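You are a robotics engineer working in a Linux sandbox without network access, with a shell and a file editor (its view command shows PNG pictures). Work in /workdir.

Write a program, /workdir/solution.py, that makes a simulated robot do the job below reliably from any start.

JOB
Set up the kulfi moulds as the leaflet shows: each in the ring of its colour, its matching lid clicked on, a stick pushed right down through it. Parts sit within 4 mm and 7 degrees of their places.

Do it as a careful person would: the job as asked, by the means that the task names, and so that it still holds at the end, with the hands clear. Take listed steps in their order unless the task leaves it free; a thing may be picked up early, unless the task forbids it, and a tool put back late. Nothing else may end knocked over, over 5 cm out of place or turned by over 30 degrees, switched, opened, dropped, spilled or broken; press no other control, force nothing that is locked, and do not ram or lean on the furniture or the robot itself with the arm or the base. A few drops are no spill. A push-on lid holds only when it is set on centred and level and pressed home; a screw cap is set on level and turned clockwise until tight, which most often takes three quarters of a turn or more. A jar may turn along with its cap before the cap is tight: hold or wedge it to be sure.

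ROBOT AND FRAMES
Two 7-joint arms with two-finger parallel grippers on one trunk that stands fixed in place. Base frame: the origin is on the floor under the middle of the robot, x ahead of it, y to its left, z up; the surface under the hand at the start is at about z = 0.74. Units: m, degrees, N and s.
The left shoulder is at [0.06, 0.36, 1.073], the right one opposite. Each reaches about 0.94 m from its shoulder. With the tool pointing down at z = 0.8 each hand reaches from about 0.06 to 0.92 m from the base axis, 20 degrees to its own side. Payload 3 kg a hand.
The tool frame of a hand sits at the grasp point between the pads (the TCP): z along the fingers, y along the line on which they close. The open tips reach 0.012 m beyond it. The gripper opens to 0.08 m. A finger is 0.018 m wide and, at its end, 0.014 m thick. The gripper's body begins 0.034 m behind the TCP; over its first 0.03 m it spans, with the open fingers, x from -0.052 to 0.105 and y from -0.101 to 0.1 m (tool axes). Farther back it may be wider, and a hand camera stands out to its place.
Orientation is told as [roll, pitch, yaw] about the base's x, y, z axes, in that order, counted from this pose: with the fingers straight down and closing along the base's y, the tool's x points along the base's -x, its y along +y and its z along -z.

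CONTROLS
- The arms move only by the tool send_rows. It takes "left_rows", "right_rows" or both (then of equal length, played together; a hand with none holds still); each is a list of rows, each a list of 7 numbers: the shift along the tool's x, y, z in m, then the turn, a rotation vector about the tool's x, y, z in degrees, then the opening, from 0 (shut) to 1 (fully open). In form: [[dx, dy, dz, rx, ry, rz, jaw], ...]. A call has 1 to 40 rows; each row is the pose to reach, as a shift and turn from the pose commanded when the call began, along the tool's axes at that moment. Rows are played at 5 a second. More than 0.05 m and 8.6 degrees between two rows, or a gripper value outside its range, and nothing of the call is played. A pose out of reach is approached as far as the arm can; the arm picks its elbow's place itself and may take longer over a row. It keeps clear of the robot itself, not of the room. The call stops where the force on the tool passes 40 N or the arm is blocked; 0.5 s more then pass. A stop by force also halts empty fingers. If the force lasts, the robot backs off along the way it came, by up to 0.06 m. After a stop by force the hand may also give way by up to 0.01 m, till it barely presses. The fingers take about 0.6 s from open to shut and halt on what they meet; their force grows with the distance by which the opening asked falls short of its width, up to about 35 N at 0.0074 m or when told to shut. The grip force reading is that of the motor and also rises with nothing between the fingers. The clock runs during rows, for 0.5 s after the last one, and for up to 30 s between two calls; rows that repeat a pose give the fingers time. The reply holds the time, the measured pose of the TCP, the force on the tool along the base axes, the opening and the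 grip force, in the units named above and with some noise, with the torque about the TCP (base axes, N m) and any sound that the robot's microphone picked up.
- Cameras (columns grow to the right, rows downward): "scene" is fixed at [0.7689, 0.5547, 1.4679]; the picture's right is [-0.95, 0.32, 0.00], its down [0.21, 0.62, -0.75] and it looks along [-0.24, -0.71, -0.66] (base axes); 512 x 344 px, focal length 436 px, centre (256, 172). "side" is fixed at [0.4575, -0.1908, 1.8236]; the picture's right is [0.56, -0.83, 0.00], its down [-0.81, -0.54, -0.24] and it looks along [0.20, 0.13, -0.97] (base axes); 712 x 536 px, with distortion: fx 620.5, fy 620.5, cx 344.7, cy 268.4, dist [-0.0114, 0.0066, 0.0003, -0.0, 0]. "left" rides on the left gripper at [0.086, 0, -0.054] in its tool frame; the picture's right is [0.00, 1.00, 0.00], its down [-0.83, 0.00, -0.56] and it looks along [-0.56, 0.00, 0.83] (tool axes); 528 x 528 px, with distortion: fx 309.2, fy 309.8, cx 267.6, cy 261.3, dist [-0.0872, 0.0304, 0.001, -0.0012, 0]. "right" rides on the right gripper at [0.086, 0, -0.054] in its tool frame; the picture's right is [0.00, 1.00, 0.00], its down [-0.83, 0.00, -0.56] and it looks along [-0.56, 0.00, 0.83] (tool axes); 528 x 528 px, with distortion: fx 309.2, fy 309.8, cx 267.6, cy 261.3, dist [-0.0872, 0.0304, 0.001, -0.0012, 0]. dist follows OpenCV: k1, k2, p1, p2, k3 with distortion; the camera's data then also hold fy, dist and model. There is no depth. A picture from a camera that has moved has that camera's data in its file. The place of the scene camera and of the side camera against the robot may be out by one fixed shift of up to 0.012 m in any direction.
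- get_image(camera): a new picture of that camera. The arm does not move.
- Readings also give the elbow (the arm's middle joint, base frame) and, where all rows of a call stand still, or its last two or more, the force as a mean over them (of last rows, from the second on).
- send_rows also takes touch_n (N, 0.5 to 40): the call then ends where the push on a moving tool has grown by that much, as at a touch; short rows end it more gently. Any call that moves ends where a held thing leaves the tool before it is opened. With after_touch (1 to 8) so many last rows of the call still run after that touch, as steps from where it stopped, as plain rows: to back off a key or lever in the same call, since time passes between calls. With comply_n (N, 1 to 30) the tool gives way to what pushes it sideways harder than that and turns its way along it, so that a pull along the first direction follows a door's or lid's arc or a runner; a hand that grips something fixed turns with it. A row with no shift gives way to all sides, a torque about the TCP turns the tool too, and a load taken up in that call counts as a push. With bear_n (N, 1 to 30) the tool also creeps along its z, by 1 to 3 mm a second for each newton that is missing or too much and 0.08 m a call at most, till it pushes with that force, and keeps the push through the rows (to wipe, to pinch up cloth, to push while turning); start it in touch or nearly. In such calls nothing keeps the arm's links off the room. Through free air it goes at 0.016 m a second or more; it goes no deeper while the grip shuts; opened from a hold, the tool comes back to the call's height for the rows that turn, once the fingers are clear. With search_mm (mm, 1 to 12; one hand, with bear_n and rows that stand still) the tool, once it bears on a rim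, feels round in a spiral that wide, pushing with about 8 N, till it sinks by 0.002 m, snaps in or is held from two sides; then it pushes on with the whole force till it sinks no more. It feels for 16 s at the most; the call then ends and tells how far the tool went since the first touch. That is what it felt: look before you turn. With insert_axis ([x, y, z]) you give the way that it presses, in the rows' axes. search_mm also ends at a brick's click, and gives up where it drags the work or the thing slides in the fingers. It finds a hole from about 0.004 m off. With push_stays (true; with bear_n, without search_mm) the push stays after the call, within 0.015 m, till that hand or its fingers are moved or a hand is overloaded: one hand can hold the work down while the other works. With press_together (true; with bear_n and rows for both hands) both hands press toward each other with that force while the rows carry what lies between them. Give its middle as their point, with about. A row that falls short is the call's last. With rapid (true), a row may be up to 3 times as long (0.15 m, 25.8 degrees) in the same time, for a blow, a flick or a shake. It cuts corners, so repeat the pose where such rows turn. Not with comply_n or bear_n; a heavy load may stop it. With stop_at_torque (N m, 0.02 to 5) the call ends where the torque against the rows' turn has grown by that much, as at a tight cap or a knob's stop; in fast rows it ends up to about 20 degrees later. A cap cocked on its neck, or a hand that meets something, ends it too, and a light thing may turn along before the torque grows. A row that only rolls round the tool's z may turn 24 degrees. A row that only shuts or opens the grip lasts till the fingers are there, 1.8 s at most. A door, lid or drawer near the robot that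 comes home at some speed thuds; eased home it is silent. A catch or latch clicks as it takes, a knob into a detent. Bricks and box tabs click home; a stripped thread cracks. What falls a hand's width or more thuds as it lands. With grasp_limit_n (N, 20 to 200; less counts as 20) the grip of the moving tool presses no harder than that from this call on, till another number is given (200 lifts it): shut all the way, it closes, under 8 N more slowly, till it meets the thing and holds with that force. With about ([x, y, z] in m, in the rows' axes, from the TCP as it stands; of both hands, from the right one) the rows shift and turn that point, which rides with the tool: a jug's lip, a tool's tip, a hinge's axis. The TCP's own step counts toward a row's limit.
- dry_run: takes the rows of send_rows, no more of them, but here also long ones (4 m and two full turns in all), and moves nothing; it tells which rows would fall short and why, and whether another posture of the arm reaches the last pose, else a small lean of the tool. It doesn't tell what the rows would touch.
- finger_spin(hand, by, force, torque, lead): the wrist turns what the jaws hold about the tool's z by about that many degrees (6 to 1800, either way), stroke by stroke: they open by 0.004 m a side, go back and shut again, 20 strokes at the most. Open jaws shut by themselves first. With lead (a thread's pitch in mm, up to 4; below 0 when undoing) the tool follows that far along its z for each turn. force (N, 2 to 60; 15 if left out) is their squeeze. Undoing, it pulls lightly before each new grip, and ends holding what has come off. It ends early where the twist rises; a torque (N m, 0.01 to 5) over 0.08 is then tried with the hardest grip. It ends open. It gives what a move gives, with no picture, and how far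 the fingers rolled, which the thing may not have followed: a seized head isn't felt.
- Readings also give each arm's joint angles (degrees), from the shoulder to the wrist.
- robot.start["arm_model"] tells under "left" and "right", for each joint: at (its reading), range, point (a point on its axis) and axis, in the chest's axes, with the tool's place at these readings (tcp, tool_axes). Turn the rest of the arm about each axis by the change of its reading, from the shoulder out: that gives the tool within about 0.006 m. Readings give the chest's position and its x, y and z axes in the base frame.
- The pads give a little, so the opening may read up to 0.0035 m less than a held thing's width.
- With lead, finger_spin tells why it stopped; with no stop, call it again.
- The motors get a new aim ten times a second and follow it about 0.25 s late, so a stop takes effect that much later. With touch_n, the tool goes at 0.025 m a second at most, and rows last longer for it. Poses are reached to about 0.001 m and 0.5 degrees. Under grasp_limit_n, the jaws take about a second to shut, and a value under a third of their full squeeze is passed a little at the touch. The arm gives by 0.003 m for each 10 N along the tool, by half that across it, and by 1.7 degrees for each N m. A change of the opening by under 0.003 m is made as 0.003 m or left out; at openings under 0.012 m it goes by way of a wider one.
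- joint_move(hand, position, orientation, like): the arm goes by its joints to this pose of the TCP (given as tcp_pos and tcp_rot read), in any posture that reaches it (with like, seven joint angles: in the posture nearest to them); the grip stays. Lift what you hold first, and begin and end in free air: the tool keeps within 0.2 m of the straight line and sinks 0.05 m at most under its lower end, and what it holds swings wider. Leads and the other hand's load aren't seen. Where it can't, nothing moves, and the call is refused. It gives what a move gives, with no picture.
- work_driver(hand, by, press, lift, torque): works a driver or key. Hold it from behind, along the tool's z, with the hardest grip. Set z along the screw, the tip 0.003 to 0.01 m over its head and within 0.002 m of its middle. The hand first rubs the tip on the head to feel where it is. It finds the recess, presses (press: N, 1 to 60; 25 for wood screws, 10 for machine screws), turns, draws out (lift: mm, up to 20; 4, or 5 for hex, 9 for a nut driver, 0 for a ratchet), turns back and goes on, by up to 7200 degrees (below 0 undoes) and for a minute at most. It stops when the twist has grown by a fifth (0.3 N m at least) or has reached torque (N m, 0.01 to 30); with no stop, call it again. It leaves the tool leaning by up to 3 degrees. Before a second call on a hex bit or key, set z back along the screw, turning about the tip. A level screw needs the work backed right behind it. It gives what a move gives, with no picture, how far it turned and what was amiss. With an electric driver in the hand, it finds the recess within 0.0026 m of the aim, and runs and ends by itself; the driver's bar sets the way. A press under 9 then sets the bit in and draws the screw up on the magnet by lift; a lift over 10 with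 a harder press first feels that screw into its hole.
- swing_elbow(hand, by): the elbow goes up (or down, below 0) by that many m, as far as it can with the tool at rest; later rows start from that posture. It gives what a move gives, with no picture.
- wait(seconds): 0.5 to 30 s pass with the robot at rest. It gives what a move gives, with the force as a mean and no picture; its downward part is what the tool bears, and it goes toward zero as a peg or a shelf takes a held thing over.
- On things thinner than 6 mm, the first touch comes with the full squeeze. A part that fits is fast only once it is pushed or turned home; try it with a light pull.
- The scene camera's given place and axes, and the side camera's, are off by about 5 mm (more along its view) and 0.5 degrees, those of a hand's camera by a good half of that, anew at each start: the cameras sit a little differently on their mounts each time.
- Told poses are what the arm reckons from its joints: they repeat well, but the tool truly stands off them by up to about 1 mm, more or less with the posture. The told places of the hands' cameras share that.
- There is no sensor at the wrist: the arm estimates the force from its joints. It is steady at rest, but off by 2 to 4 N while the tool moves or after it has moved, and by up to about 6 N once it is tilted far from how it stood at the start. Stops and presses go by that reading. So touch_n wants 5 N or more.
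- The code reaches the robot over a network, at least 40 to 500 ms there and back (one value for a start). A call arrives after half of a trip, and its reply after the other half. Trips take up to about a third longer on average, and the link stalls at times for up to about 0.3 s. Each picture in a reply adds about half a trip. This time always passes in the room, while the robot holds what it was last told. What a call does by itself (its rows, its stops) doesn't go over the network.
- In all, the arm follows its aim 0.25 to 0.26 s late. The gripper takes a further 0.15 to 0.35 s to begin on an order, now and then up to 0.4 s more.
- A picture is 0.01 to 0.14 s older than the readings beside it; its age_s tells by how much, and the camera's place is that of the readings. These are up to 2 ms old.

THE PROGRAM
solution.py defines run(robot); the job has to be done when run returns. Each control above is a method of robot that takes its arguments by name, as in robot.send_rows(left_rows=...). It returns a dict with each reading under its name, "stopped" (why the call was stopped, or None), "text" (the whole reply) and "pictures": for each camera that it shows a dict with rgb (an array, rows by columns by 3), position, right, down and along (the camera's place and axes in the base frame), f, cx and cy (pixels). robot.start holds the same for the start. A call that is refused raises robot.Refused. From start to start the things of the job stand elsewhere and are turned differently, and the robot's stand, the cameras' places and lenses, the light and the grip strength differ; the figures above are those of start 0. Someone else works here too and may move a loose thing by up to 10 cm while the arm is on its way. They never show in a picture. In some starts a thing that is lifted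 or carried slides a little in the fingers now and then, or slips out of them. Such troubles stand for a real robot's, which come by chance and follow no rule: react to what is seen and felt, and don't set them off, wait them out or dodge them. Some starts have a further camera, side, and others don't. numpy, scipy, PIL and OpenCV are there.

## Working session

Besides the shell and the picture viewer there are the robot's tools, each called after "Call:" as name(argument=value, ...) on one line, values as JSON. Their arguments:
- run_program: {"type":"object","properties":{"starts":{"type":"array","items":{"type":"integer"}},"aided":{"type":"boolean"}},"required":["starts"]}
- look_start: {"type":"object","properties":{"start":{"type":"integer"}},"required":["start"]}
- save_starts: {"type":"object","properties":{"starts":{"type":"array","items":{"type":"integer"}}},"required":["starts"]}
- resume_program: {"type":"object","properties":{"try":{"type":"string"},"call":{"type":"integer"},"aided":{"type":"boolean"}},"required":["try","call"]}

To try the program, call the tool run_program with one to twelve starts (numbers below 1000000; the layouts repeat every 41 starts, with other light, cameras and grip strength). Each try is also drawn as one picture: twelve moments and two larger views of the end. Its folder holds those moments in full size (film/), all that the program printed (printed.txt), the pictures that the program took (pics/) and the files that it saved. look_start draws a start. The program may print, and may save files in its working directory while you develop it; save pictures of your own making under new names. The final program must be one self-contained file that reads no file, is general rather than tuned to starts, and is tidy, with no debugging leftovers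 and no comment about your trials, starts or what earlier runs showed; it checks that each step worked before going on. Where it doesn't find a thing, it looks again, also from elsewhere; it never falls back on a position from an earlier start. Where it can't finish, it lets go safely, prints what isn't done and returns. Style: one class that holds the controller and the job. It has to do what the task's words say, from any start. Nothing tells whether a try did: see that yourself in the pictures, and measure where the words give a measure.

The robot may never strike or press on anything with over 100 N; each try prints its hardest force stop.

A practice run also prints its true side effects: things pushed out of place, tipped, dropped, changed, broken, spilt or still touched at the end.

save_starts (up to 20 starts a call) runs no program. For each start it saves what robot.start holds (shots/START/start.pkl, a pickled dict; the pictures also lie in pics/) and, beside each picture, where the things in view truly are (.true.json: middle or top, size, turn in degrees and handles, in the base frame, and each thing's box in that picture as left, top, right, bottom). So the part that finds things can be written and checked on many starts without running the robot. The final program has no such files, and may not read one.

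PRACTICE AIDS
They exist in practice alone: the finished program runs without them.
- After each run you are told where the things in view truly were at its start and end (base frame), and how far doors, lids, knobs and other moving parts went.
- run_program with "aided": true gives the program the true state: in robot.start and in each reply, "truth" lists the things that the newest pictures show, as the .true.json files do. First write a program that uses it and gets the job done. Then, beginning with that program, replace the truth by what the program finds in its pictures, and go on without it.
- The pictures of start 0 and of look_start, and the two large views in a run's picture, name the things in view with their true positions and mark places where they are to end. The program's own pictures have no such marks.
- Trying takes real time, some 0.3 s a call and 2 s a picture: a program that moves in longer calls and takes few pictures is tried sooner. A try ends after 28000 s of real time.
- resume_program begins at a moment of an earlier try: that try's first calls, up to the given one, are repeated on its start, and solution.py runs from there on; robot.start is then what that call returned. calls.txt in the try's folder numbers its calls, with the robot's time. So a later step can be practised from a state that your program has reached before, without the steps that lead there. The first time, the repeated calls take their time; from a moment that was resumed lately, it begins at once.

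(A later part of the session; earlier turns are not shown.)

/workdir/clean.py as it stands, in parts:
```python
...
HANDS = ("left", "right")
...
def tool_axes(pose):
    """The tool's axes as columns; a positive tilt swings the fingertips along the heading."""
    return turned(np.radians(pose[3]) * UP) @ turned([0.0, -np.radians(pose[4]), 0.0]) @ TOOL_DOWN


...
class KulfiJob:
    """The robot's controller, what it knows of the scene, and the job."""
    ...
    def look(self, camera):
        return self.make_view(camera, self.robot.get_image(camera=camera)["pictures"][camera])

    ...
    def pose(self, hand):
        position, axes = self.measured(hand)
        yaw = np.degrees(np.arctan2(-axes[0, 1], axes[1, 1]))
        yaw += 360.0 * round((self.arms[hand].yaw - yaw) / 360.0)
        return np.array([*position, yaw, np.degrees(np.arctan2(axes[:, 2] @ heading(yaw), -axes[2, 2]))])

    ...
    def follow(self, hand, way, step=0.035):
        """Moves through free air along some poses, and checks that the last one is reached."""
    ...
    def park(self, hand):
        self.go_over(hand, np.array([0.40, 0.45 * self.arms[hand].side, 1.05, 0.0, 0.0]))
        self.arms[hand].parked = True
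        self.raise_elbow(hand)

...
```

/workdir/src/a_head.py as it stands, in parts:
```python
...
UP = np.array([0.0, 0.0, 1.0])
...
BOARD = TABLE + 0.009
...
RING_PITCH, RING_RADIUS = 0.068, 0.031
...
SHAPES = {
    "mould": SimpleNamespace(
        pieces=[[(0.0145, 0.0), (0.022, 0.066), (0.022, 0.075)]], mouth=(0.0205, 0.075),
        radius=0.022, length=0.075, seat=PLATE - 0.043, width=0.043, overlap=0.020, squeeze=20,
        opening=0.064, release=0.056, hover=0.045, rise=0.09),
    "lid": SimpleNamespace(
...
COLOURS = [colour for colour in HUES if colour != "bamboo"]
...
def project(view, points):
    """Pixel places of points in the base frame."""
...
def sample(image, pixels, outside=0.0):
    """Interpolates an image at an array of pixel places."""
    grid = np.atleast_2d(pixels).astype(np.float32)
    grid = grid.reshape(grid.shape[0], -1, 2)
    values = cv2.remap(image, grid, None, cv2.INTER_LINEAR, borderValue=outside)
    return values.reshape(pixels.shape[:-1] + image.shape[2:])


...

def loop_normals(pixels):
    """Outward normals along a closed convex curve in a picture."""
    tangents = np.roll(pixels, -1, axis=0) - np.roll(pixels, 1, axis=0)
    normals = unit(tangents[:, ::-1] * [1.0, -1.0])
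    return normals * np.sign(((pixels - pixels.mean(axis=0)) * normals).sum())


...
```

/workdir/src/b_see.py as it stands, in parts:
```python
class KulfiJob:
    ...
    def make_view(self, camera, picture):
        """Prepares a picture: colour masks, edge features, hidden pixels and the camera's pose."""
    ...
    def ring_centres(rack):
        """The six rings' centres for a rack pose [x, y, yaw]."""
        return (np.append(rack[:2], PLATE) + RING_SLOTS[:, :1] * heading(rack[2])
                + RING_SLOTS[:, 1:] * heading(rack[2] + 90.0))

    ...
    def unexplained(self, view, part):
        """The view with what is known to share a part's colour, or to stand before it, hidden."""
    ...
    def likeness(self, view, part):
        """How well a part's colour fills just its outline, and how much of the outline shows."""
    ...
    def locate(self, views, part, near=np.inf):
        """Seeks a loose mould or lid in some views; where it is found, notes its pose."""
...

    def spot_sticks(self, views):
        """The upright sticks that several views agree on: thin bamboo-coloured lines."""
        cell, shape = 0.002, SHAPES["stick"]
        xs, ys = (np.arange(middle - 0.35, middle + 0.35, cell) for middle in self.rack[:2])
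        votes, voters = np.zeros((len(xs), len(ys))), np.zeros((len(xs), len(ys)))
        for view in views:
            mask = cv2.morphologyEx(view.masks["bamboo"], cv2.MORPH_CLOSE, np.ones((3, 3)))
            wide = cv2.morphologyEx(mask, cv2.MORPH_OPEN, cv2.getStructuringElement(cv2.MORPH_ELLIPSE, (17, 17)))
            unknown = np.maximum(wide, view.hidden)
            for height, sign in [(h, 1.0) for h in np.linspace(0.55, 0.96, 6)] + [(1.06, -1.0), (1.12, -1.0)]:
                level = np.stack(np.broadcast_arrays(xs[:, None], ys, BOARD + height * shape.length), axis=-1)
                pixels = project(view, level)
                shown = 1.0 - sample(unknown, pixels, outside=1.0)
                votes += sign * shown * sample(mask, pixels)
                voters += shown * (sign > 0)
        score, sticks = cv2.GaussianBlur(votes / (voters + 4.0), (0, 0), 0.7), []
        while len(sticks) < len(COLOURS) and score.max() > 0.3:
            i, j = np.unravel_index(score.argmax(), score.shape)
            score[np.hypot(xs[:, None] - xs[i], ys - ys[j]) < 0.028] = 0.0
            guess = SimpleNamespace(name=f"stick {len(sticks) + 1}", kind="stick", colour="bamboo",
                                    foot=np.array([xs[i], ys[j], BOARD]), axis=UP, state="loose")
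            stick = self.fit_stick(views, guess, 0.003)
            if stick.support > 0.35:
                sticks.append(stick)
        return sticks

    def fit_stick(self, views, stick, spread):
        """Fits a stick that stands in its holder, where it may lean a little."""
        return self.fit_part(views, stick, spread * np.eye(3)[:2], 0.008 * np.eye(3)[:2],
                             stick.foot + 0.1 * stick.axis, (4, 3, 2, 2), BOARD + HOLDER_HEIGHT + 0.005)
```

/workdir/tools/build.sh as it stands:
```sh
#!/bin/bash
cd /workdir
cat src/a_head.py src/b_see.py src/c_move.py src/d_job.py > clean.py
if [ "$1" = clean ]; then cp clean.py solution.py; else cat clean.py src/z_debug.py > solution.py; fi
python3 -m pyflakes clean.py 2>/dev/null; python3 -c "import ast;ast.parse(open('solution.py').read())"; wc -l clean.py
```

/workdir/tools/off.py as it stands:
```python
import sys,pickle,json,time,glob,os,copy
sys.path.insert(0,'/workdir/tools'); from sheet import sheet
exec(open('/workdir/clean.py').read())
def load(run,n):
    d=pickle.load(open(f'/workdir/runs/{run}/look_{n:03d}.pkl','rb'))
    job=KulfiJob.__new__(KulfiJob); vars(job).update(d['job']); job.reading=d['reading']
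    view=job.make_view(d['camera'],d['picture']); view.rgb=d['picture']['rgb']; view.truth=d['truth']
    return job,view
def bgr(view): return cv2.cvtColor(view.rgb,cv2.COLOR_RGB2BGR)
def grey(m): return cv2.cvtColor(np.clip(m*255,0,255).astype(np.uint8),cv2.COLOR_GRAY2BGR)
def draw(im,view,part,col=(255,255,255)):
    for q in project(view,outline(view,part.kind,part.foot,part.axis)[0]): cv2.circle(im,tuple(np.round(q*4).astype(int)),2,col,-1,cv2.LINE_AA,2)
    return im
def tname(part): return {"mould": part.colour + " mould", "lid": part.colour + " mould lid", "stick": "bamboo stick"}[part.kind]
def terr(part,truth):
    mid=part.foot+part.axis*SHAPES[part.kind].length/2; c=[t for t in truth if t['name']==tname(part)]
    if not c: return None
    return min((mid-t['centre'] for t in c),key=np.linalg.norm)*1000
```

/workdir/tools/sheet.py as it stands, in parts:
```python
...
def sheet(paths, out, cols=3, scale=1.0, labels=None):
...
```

View /workdir/view/looks.png

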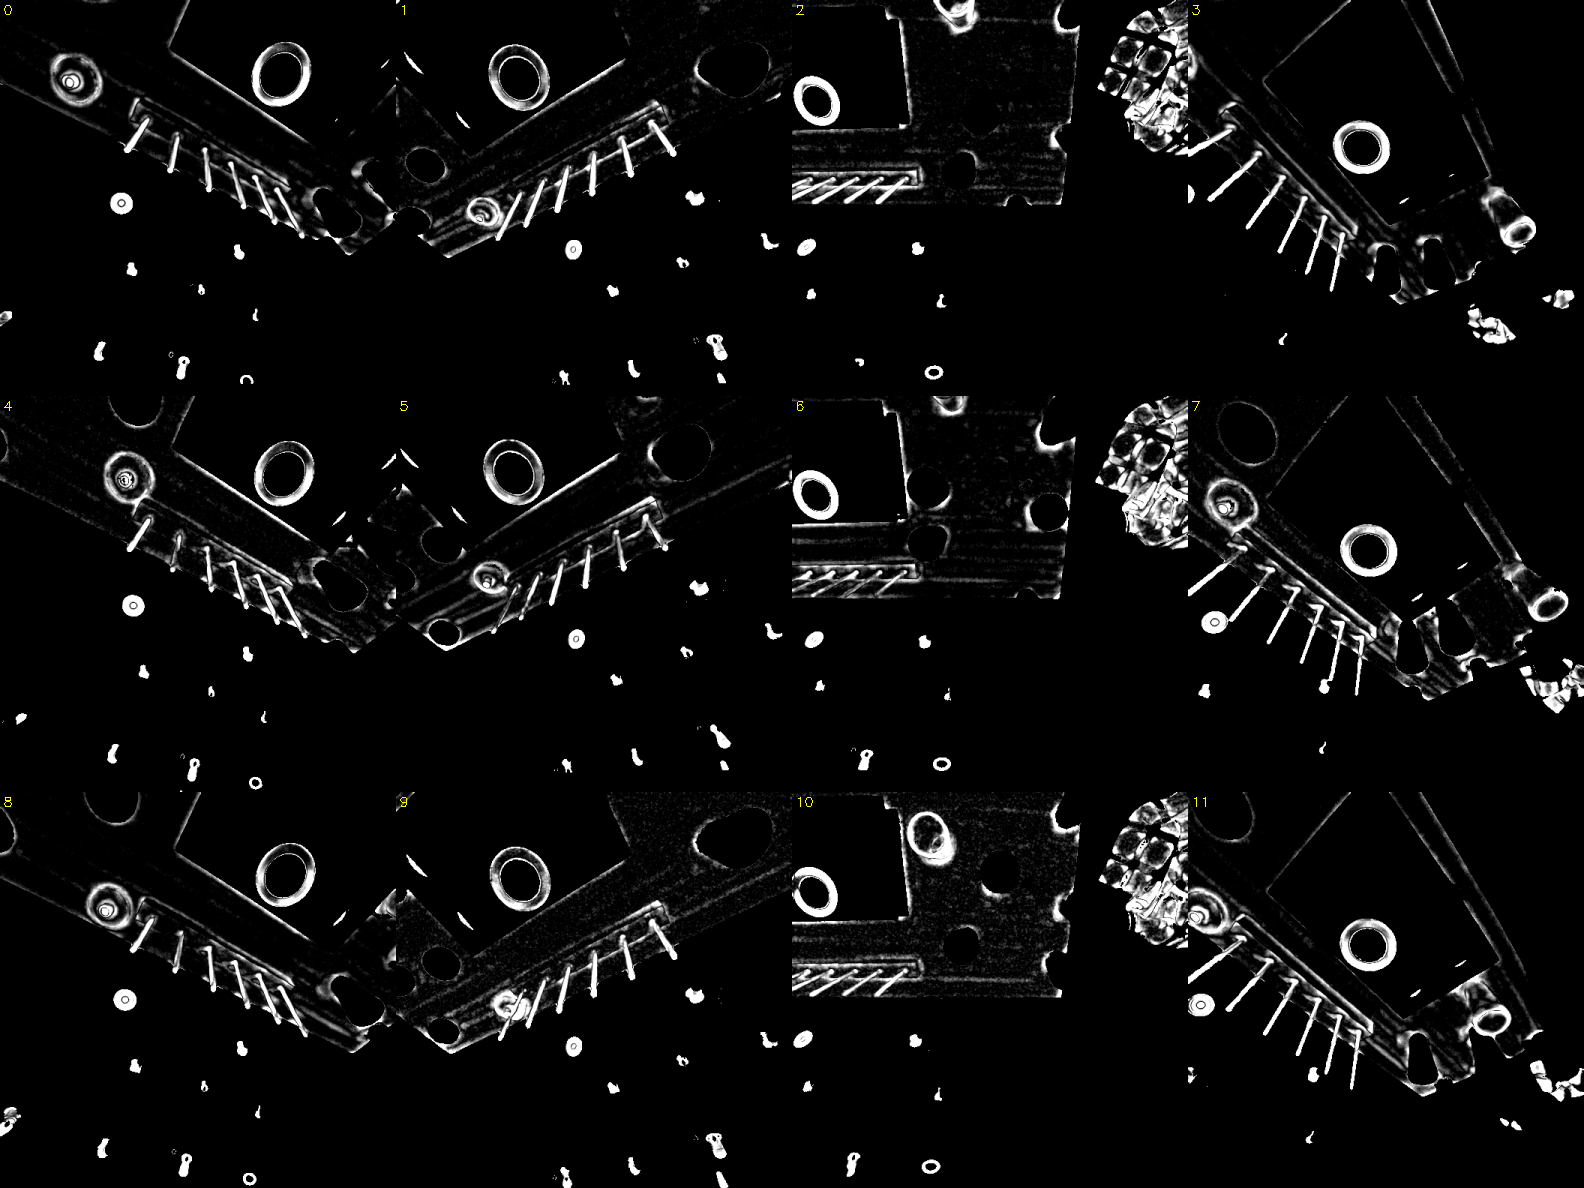

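```bash
cd /workdir; python3 - <<'E'
p='src/a_head.py'; s=open(p).read()
s=s.replace('''def loop_normals(pixels):''','''def thin_lines(view):
    """How much each pixel looks like part of a thin bamboo-coloured line."""
    levels = np.clip(view.features + np.float32([80, 80, 0]), 0, 255).astype(np.uint8)
    contrast = np.linalg.norm(levels.astype(np.float32) - cv2.medianBlur(levels, 21), axis=2)
    return np.clip((contrast - 2.0) / 10.0, 0.0, 1.0) * view.masks["bamboo"]


def loop_normals(pixels):''')
open(p,'w').write(s)
p='src/b_see.py'; s=open(p).read()
a=s.index('    def spot_sticks'); b=s.index('    def fit_stick')
s=s[:a]+'''    def spot_sticks(self, views):
        """The upright sticks, outside the rack, that several views agree on."""
        cell, shape = 0.002, SHAPES["stick"]
        xs, ys = (np.arange(middle - 0.3, middle + 0.3, cell) for middle in self.rack[:2])
        votes, voters = np.zeros((len(xs), len(ys))), np.zeros((len(xs), len(ys)))
        for view in views:
            lines = thin_lines(view)
            for share, sign in [(share, 1.0) for share in np.linspace(0.35, 0.96, 7)] + [(1.06, -1.0), (1.12, -1.0)]:
                level = np.stack(np.broadcast_arrays(xs[:, None], ys, BOARD + share * shape.length), axis=-1)
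                pixels = project(view, level)
                shown = 1.0 - sample(view.hidden, pixels, outside=1.0)
                votes += sign * shown * sample(lines, pixels)
                voters += shown * (sign > 0)
        score, sticks = cv2.GaussianBlur(votes / (voters + 5.0), (0, 0), 0.7), []
        for centre in self.ring_centres(self.rack):
            score[np.hypot(xs[:, None] - centre[0], ys - centre[1]) < RING_PITCH * 0.75] = 0.0
        while len(sticks) < len(COLOURS) and score.max() > 0.25:
            i, j = np.unravel_index(score.argmax(), score.shape)
            peak = score[i, j]
            score[np.hypot(xs[:, None] - xs[i], ys - ys[j]) < 0.028] = 0.0
            guess = SimpleNamespace(kind="stick", colour="bamboo", foot=np.array([xs[i], ys[j], BOARD]), axis=UP)
            stick = self.fit_stick(views, guess, 0.003)
            stick.peak = peak
            if stick.support > 0.45:
                sticks.append(stick)
        return sticks

'''+s[b:]
open(p,'w').write(s)
E
tools/build.sh
cat >> tools/off.py <<'E'
def loadmany(run,ns,state=None):
    job,_=load(run,state or ns[-1]); views=[]
    for n in ns:
        d=pickle.load(open(f'/workdir/runs/{run}/look_{n:03d}.pkl','rb')); job.reading=d['reading']
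        v=job.make_view(d['camera'],d['picture']); v.rgb=d['picture']['rgb']; v.truth=d['truth']; views.append(v)
    return job,views
E
cat > /tmp/a.py <<'E'
exec(open('/workdir/tools/off.py').read())
for run in ('006_start0','007_start1','007_start2','007_start3','007_start4'):
    job,views=loadmany(run,range(1,11)); truth=sum([v.truth for v in views],[])
    old=COLOURS[:]; COLOURS.extend(['a','b'])
    t=time.time(); S=job.spot_sticks(views); COLOURS[:]=old
    print(run,'%.1fs'%(time.time()-t),[('%.2f %.2f %.1f'%(s.peak,s.support,np.linalg.norm(terr(s,truth)))) for s in S])
    vs=[views[i] for i in (3,4,8,9)]
    for p in job.parts:
        if p.kind!='stick' and not job.locate(vs,p):
            print('  missed',p.name)
            c=[t for t in truth if t['name']==tname(p)]
            if c:
                p.foot=np.array([*c[0]['centre'][:2],BOARD]); print('    at truth',[np.round(job.likeness(job.unexplained(v,p),p),2).tolist() for v in vs])
E
python3 /tmp/a.py
```

```text
1172 clean.py
006_start0 1.0s ['0.81 0.90 0.8', '0.81 0.94 1.0', '0.80 0.91 0.6', '0.80 0.90 0.7', '0.79 0.88 0.8', '0.79 0.90 0.6']
007_start1 0.9s ['0.80 0.82 1.2', '0.78 0.68 1.8', '0.75 0.72 1.7', '0.75 0.55 2.0', '0.73 0.53 1.9', '0.70 0.56 1.8']
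  missed yellow ring's mould
    at truth [[0.0, 0.0], [0.0, 0.0], [0.0, 0.0], [0.6899999976158142, 0.27000001072883606]]
  missed pink ring's mould
    at truth [[0.0, 0.0], [0.0, 0.0], [0.0, 0.0], [0.6399999856948853, 0.2800000011920929]]
007_start2 1.0s ['0.78 0.71 0.6', '0.77 0.77 0.7', '0.76 0.82 0.6', '0.74 0.63 1.1', '0.70 0.67 1.0', '0.69 0.59 0.7']
  missed green ring's lid
    at truth [[0.9900000095367432, 0.3100000023841858], [0.16, 1.0], [0.81, 1.0], [0.0, 0.0]]
007_start3 0.9s ['0.72 0.86 1.2', '0.70 0.83 1.3', '0.69 0.89 1.1', '0.68 0.86 1.3', '0.60 0.73 1.0', '0.58 0.75 0.7']
  missed yellow ring's mould
    at truth [[0.0, 0.0], [0.0, 0.0], [0.0, 0.0], [0.02, 0.02]]
007_start4 0.9s ['0.77 0.93 0.5', '0.77 0.79 0.5', '0.76 0.83 0.6', '0.75 0.83 0.7', '0.75 0.82 0.6', '0.70 0.82 0.6']
  missed purple ring's mould
    at truth [[0.0, 0.0], [0.0, 0.0], [0.0, 0.0], [0.67, 1.0]]
```

```bash
cd /workdir; cat > /tmp/a.py <<'E'
exec(open('/workdir/tools/off.py').read())
ims=[]
for run,n,c in (('007_start2',5,'green'),('007_start4',10,'purple'),('007_start3',10,'yellow')):
    job,v=load(run,n); ims+= [bgr(v),grey(v.masks[c]),grey(v.value*0.7)]
sheet(ims,'view/looks.png',3,0.8)
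E
python3 /tmp/a.py
```

```text
(no output)
```

View /workdir/view/looks.png

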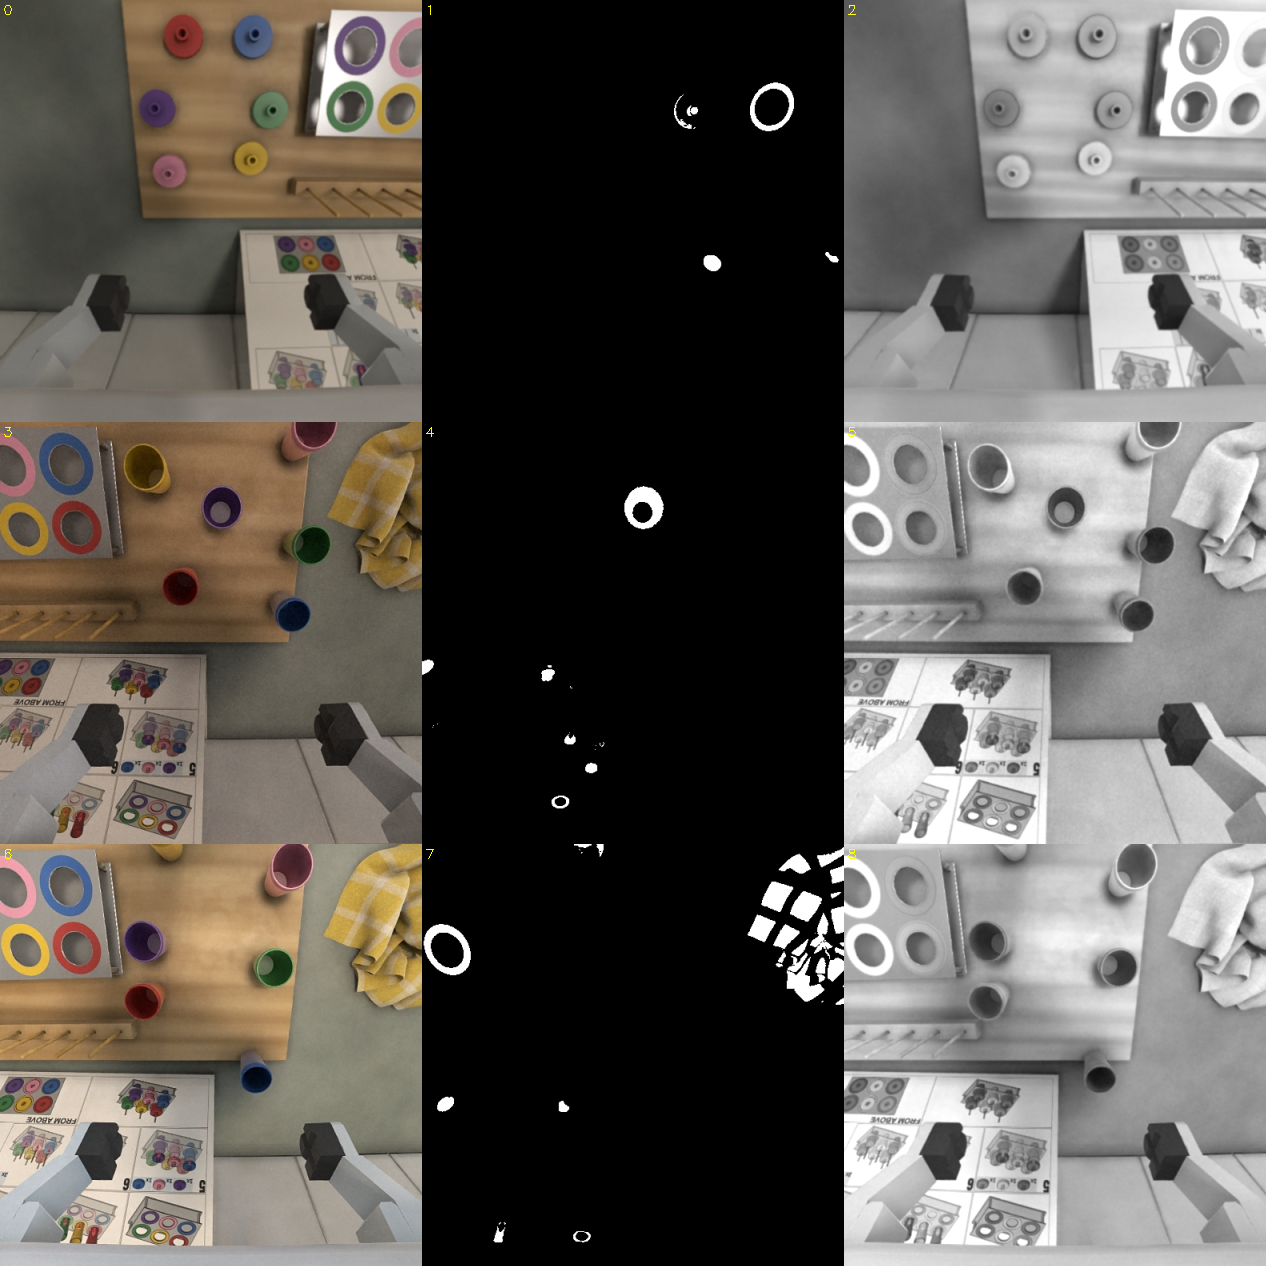

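```bash
cd /workdir; cat clean.py > solution.py; cat >> solution.py <<'E'

def run(robot):
    j=KulfiJob(robot); log=open('log.txt','w')
    def st(tag,h):
        r=j.reading; print(tag,h,np.round(j.pose(h),4).tolist(),'q',np.round(r[h+'_joint angles']).tolist(),'F',r[h+'_contact_force'],r['stopped'],file=log,flush=True)
    def go(h,p,tag):
        try: j.follow(h,[np.array(p,float)])
        except (RuntimeError,robot.Refused) as e: print('  !!',tag,e,file=log); st(tag,h); print('   ',j.reading['text'][-300:],file=log); return False
        st(tag,h); return True
    for h in HANDS: j.park(h)
    for A,B,a,b,d,oa,ob,z in (('left','right',42,42,0.039,0.035,0.060,0.90),('right','left',42,42,0.039,0.035,0.06,0.90),('left','right',85,85,0.030,0.050,0.028,0.93),('right','left',65,65,0.030,0.050,0.028,0.93)):
        print('CASE',A,a,b,file=log)
        M=np.array([0.43,0.0,z]); sa=j.arms[A].side
        j.arms[A].opening=oa; j.arms[B].opening=ob
        pa=np.array([*M,-90*sa,a]); pb=np.array([*M,90*sa,b]); zb=tool_axes(pb)[:,2]
        go(A,pa+[0,0.12*sa,0.05,0,0],'A near'); go(A,pa,'A')
        for gap in (0.14,0.09,d+0.03,d+0.02,d+0.01,d,d-0.005):
            p=pb.copy(); p[:3]-=gap*zb
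            if not go(B,p,'B %.3f'%gap): break
            if gap==0.09: j.look(B); j.look('scene')
        j.look(A); j.look('scene')
        p=pb.copy(); p[:3]-=0.14*zb; go(B,p,'B back')
        for h in (B,A): go(h,[0.40,0.45*j.arms[h].side,1.05,0,0],'park')
    for h in HANDS:
        j.reading=robot.swing_elbow(hand=h,by=-0.03); st('elbow down',h)
        j.reading=robot.swing_elbow(hand=h,by=0.1); st('elbow up',h)
E
```

```text
(no output)
```

Call:
run_program(starts=[0])

```text
start 0: the program ran to its end; ended at 122 s after 70 calls; force stops 0; side effects: none; picture: runs/008_start0/film.png
truly, at the start (base frame, m): red mould middle [0.843, 0.001, 0.786], turned 79.0 degrees; bamboo stick middle [0.816, -0.06, 0.811], turned -90.0 degrees; yellow mould middle [0.616, 0.03, 0.786], turned -90.0 degrees; bamboo stick middle [0.816, -0.1, 0.811], turned -90.0 degrees; green mould middle [0.741, 0.068, 0.786], turned -20.0 degrees; bamboo stick middle [0.816, -0.14, 0.811], turned -90.0 degrees; blue mould middle [0.833, 0.107, 0.786], turned 21.0 degrees; bamboo stick middle [0.816, -0.18, 0.811], turned -90.0 degrees; pink mould middle [0.572, 0.163, 0.786], turned -26.0 degrees; bamboo stick middle [0.816, -0.22, 0.811], turned -90.0 degrees; purple mould middle [0.696, -0.012, 0.786], turned -76.0 degrees; bamboo stick middle [0.816, -0.26, 0.811], turned -90.0 degrees; red mould lid middle [0.607, -0.423, 0.761], turned -147.0 degrees; yellow mould lid middle [0.796, -0.35, 0.761], turned -90.0 degrees; green mould lid middle [0.696, -0.397, 0.761], turned -75.0 degrees; blue mould lid middle [0.616, -0.35, 0.761], turned -90.0 degrees
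truly, at the end (base frame, m): red mould middle [0.843, 0.001, 0.786], turned 79.0 degrees; bamboo stick middle [0.816, -0.06, 0.811], turned -90.0 degrees; yellow mould middle [0.616, 0.03, 0.786], turned -90.0 degrees; bamboo stick middle [0.816, -0.1, 0.811], turned -90.0 degrees; green mould middle [0.741, 0.068, 0.786], turned -20.0 degrees; bamboo stick middle [0.816, -0.14, 0.811], turned -90.0 degrees; blue mould middle [0.833, 0.107, 0.786], turned 21.0 degrees; bamboo stick middle [0.816, -0.18, 0.811], turned -90.0 degrees; pink mould middle [0.572, 0.163, 0.786], turned -26.0 degrees; bamboo stick middle [0.816, -0.22, 0.811], turned -90.0 degrees; purple mould middle [0.696, -0.012, 0.786], turned -76.0 degrees; bamboo stick middle [0.816, -0.26, 0.811], turned -90.0 degrees; red mould lid middle [0.607, -0.423, 0.761], turned -147.0 degrees; yellow mould lid middle [0.796, -0.35, 0.761], turned -90.0 degrees; green mould lid middle [0.696, -0.397, 0.761], turned -75.0 degrees; blue mould lid middle [0.616, -0.35, 0.761], turned -90.0 degrees
```

```bash
cd /workdir; cut -c1-260 runs/008_start0/log.txt; ls runs/008_start0/pics | grep png | tr '\n' ' '
```

```text
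CASE left 42 42
A near left [0.4306, 0.1197, 0.9502, -90.1662, 42.0003] q [97.0, -32.0, -75.0, 158.0, 28.0, 17.0, -95.0] F [1.1, 1.0, -0.7] None
A left [0.4296, 0.0007, 0.9, -90.0677, 42.0011] q [142.0, -36.0, -102.0, 147.0, 33.0, 1.0, -94.0] F [0.8, 1.6, -0.3] None
B 0.140 right [0.43, -0.0939, 1.0034, 90.2, 42.1] q [84.0, -27.0, -55.0, 154.0, 37.0, 25.0, -94.0] F [-2.4, -0.1, -1.0] None
B 0.090 right [0.4302, -0.0605, 0.9674, 90.1, 42.0] q [104.0, -22.0, -70.0, 151.0, 49.0, 20.0, -103.0] F [-1.0, 0.1, -0.4] None
B 0.069 right [0.4298, -0.046, 0.9517, 89.6328, 41.6003] q [115.0, -20.0, -78.0, 149.0, 55.0, 17.0, -107.0] F [-2.4, -0.5, 0.2] None
B 0.059 right [0.43, -0.0393, 0.9436, 90.1, 42.1] q [121.0, -21.0, -83.0, 148.0, 57.0, 16.0, -109.0] F [-1.2, -2.0, -2.0] None
B 0.049 right [0.4305, -0.0326, 0.9363, 90.1, 42.1] q [127.0, -22.0, -88.0, 148.0, 58.0, 14.0, -110.0] F [-1.6, -1.1, -1.2] None
B 0.039 right [0.43, -0.0261, 0.929, 90.1, 42.1] q [131.0, -23.0, -92.0, 147.0, 58.0, 12.0, -111.0] F [-2.5, -2.0, -0.8] None
B 0.034 right [0.4303, -0.0223, 0.9254, 90.1, 42.1] q [134.0, -24.0, -94.0, 146.0, 58.0, 11.0, -111.0] F [-2.1, -2.6, -0.2] None
B back right [0.4288, -0.0944, 1.0037, 89.6, 42.1] q [83.0, -26.0, -54.0, 154.0, 38.0, 25.0, -94.0] F [-1.6, 0.2, 0.0] None
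park right [0.4007, -0.4498, 1.0513, -0.0007, 0.1] q [-7.0, -34.0, -7.0, 154.0, -5.0, 60.0, -11.0] F [0.5, 0.5, 0.0] None
park left [0.3978, 0.4504, 1.0504, 0.3, 0.0] q [-3.0, -35.0, -11.0, 155.0, -7.0, 60.0, -8.0] F [-0.8, 0.3, -1.1] None
CASE right 42 42
A near right [0.4305, -0.1196, 0.9514, 89.867, 42.1001] q [95.0, -29.0, -72.0, 157.0, 36.0, 19.0, -101.0] F [-1.4, -1.3, 0.4] None
A right [0.4295, 0.0002, 0.9004, 89.9659, 42.1003] q [143.0, -35.0, -102.0, 146.0, 43.0, 1.0, -102.0] F [-1.9, 0.5, -1.2] None
B 0.140 left [0.4292, 0.0926, 1.004, -90.1332, 41.9001] q [87.0, -29.0, -58.0, 155.0, 32.0, 24.0, -90.0] F [0.1, 1.0, -1.0] None
B 0.090 left [0.4302, 0.0598, 0.9669, -90.1332, 41.9001] q [107.0, -27.0, -74.0, 152.0, 39.0, 16.0, -96.0] F [-0.2, 0.6, -0.6] None
B 0.069 left [0.43, 0.0471, 0.9514, -90.0332, 41.9001] q [116.0, -27.0, -81.0, 151.0, 42.0, 13.0, -98.0] F [-0.1, 0.0, -0.4] None
B 0.059 left [0.4298, 0.0395, 0.9436, -90.0349, 42.4003] q [121.0, -28.0, -85.0, 150.0, 42.0, 11.0, -100.0] F [1.4, 1.4, -0.7] None
B 0.049 left [0.4298, 0.033, 0.9365, -90.0332, 41.9001] q [126.0, -28.0, -88.0, 150.0, 43.0, 9.0, -100.0] F [0.1, 1.9, -0.4] None
B 0.039 left [0.4301, 0.0261, 0.9291, -90.1, 41.9] q [130.0, -30.0, -92.0, 149.0, 43.0, 8.0, -100.0] F [0.7, 0.7, -0.7] None
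B 0.034 left [0.4303, 0.0222, 0.925, -89.6, 41.9] q [132.0, -30.0, -93.0, 149.0, 43.0, 6.0, -100.0] F [0.9, 0.8, 1.4] None
B back left [0.4301, 0.0943, 1.004, -89.9673, 42.3001] q [87.0, -30.0, -59.0, 155.0, 31.0, 23.0, -90.0] F [1.0, 0.4, -1.2] None
park left [0.4005, 0.4501, 1.0512, -0.1007, -0.2] q [-4.0, -34.0, -10.0, 154.0, -7.0, 60.0, -9.0] F [0.3, 0.0, -0.9] None
park right [0.4008, -0.4503, 1.0498, 0.1, -0.3] q [-6.0, -34.0, -9.0, 154.0, -6.0, 60.0, -10.0] F [-0.9, -0.2, 0.4] None
CASE left 85 85
A near left [0.4306, 0.1201, 0.98, -90.009, 84.7036] q [39.0, 2.0, -32.0, 152.0, 94.0, 83.0, -154.0] F [2.6, -0.9, -1.9] None
A left [0.429, -0.0005, 0.9308, -90.102, 85.3003] q [49.0, 16.0, -23.0, 144.0, 115.0, 82.0, -158.0] F [1.5, -0.6, -2.8] None
B 0.140 right [0.4308, -0.1395, 0.9415, 89.9067, 84.9023] q [30.0, 10.0, -26.0, 151.0, 94.0, 88.0, -160.0] F [-2.7, -0.8, -3.3] None
B 0.090 right [0.4296, -0.0894, 0.9382, 90.0032, 84.9005] q [33.0, 10.0, -21.0, 150.0, 101.0, 84.0, -159.0] F [-4.9, 0.6, -3.1] None
B 0.060 right [0.4305, -0.06, 0.9356, 89.9036, 84.9006] q [35.0, 12.0, -18.0, 148.0, 106.0, 83.0, -159.0] F [-4.3, 0.5, -3.0] None
B 0.050 right [0.4294, -0.0496, 0.9343, 89.8908, 85.5062] q [36.0, 13.0, -17.0, 148.0, 107.0, 83.0, -159.0] F [-3.5, -1.2, -3.7] None
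B 0.040 right [0.43, -0.0404, 0.9336, 90.5032, 84.9005] q [36.0, 13.0, -17.0, 147.0, 108.0, 82.0, -159.0] F [-3.7, -0.5, -4.0] None
B 0.030 right [0.4304, -0.0299, 0.9325, 89.9033, 84.8005] q [37.0, 13.0, -16.0, 146.0, 110.0, 81.0, -159.0] F [-4.8, 0.3, -4.2] None
B 0.025 right [0.4303, -0.0252, 0.9326, 90.0032, 84.9005] q [37.0, 13.0, -15.0, 146.0, 110.0, 80.0, -159.0] F [-4.4, -2.9, -3.8] None
B back right [0.4293, -0.1385, 0.9413, 89.794, 85.2021] q [27.0, 9.0, -24.0, 151.0, 94.0, 88.0, -160.0] F [-3.1, 0.1, -3.0] None
park right [0.4003, -0.4499, 1.0502, 0.1, 0.1] q [-40.0, -37.0, 24.0, 154.0, 16.0, 61.0, -28.0] F [0.6, 0.2, 0.3] None
park left [0.4002, 0.4505, 1.049, -0.0003, -0.2] q [-36.0, -36.0, 20.0, 154.0, 13.0, 61.0, -26.0] F [0.5, 0.9, -1.3] None
CASE right 65 65
A near right [0.4303, -0.1202, 0.9798, 90.0094, 65.0] q [26.0, -8.0, -11.0, 153.0, 86.0, 60.0, -141.0] F [-1.9, -0.3, -1.5] None
A right [0.4294, 0.0, 0.9302, 89.9906, 64.9] q [34.0, 7.0, -2.0, 143.0, 105.0, 53.0, -148.0] F [-2.4, -0.6, -2.1] None
B 0.140 left [0.4304, 0.1265, 0.99, -89.8277, 65.2004] q [36.0, -11.0, -22.0, 154.0, 83.0, 59.0, -139.0] F [0.8, -0.4, -1.7] None
B 0.090 left [0.4294, 0.0819, 0.9685, -90.4, 65.2] q [40.0, -4.0, -19.0, 151.0, 92.0, 57.0, -143.0] F [1.8, 0.7, -0.8] None
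B 0.060 left [0.4301, 0.0545, 0.9549, -89.8384, 64.7006] q [42.0, -1.0, -16.0, 149.0, 97.0, 55.0, -145.0] F [1.1, 0.0, -0.7] None
B 0.050 left [0.4305, 0.0447, 0.9513, -89.9, 65.2] q [42.0, 1.0, -16.0, 148.0, 99.0, 55.0, -145.0] F [1.6, 1.4, -0.4] None
B 0.040 left [0.4296, 0.0364, 0.9468, -89.8, 65.2] q [43.0, 2.0, -15.0, 147.0, 100.0, 55.0, -146.0] F [1.7, 1.4, -0.8] None
B 0.030 left [0.4301, 0.0274, 0.9429, -90.1613, 64.6006] q [43.0, 3.0, -14.0, 146.0, 101.0, 54.0, -146.0] F [0.9, 0.8, -1.7] None
B 0.025 left [0.43, 0.0237, 0.9404, -90.0349, 65.1019] q [43.0, 4.0, -14.0, 146.0, 102.0, 55.0, -146.0] F [1.1, 3.1, 0.1] None
B back left [0.4296, 0.1256, 0.9888, -90.0369, 65.2006] q [35.0, -10.0, -21.0, 154.0, 83.0, 59.0, -140.0] F [1.1, -0.3, -1.9] None
park left [0.4, 0.4501, 1.0513, 0.1, -0.1] q [-35.0, -36.0, 19.0, 154.0, 13.0, 61.0, -25.0] F [0.4, 1.1, -1.0] None
park right [0.4, -0.4509, 1.0493, -0.2, -0.3] q [-33.0, -36.0, 18.0, 154.0, 12.0, 61.0, -24.0] F [-0.4, 0.3, 0.1] None
elbow down left [0.4004, 0.4497, 1.0515, 0.0, -0.1] q [-56.0, -43.0, 38.0, 153.0, 28.0, 66.0, -38.0] F [-0.6, 0.5, -0.2] None
elbow up left [0.4002, 0.4501, 1.0516, 0.0, 0.0] q [-36.0, -36.0, 20.0, 154.0, 13.0, 61.0, -26.0] F [-0.7, 1.3, 0.0] None
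elbow down right [0.4001, -0.4501, 1.0495, -0.1, -0.3] q [-55.0, -42.0, 38.0, 153.0, 27.0, 66.0, -37.0] F [-1.2, 0.9, 0.4] None
elbow up right [0.4, -0.4503, 1.0492, -0.1, -0.3] q [-34.0, -36.0, 18.0, 154.0, 12.0, 61.0, -25.0] F [-1.1, 0.5, 1.1] None
000_left.png 000_right.png 000_scene.png 000_side.png 009_right.png 010_scene.png 017_left.png 018_scene.png 029_left.png 030_scene.png 037_right.png 038_scene.png 049_right.png 050_scene.png 057_left.png 058_scene.png 069_left.png 070_scene.png 077_right.png 078_scene.png 
```

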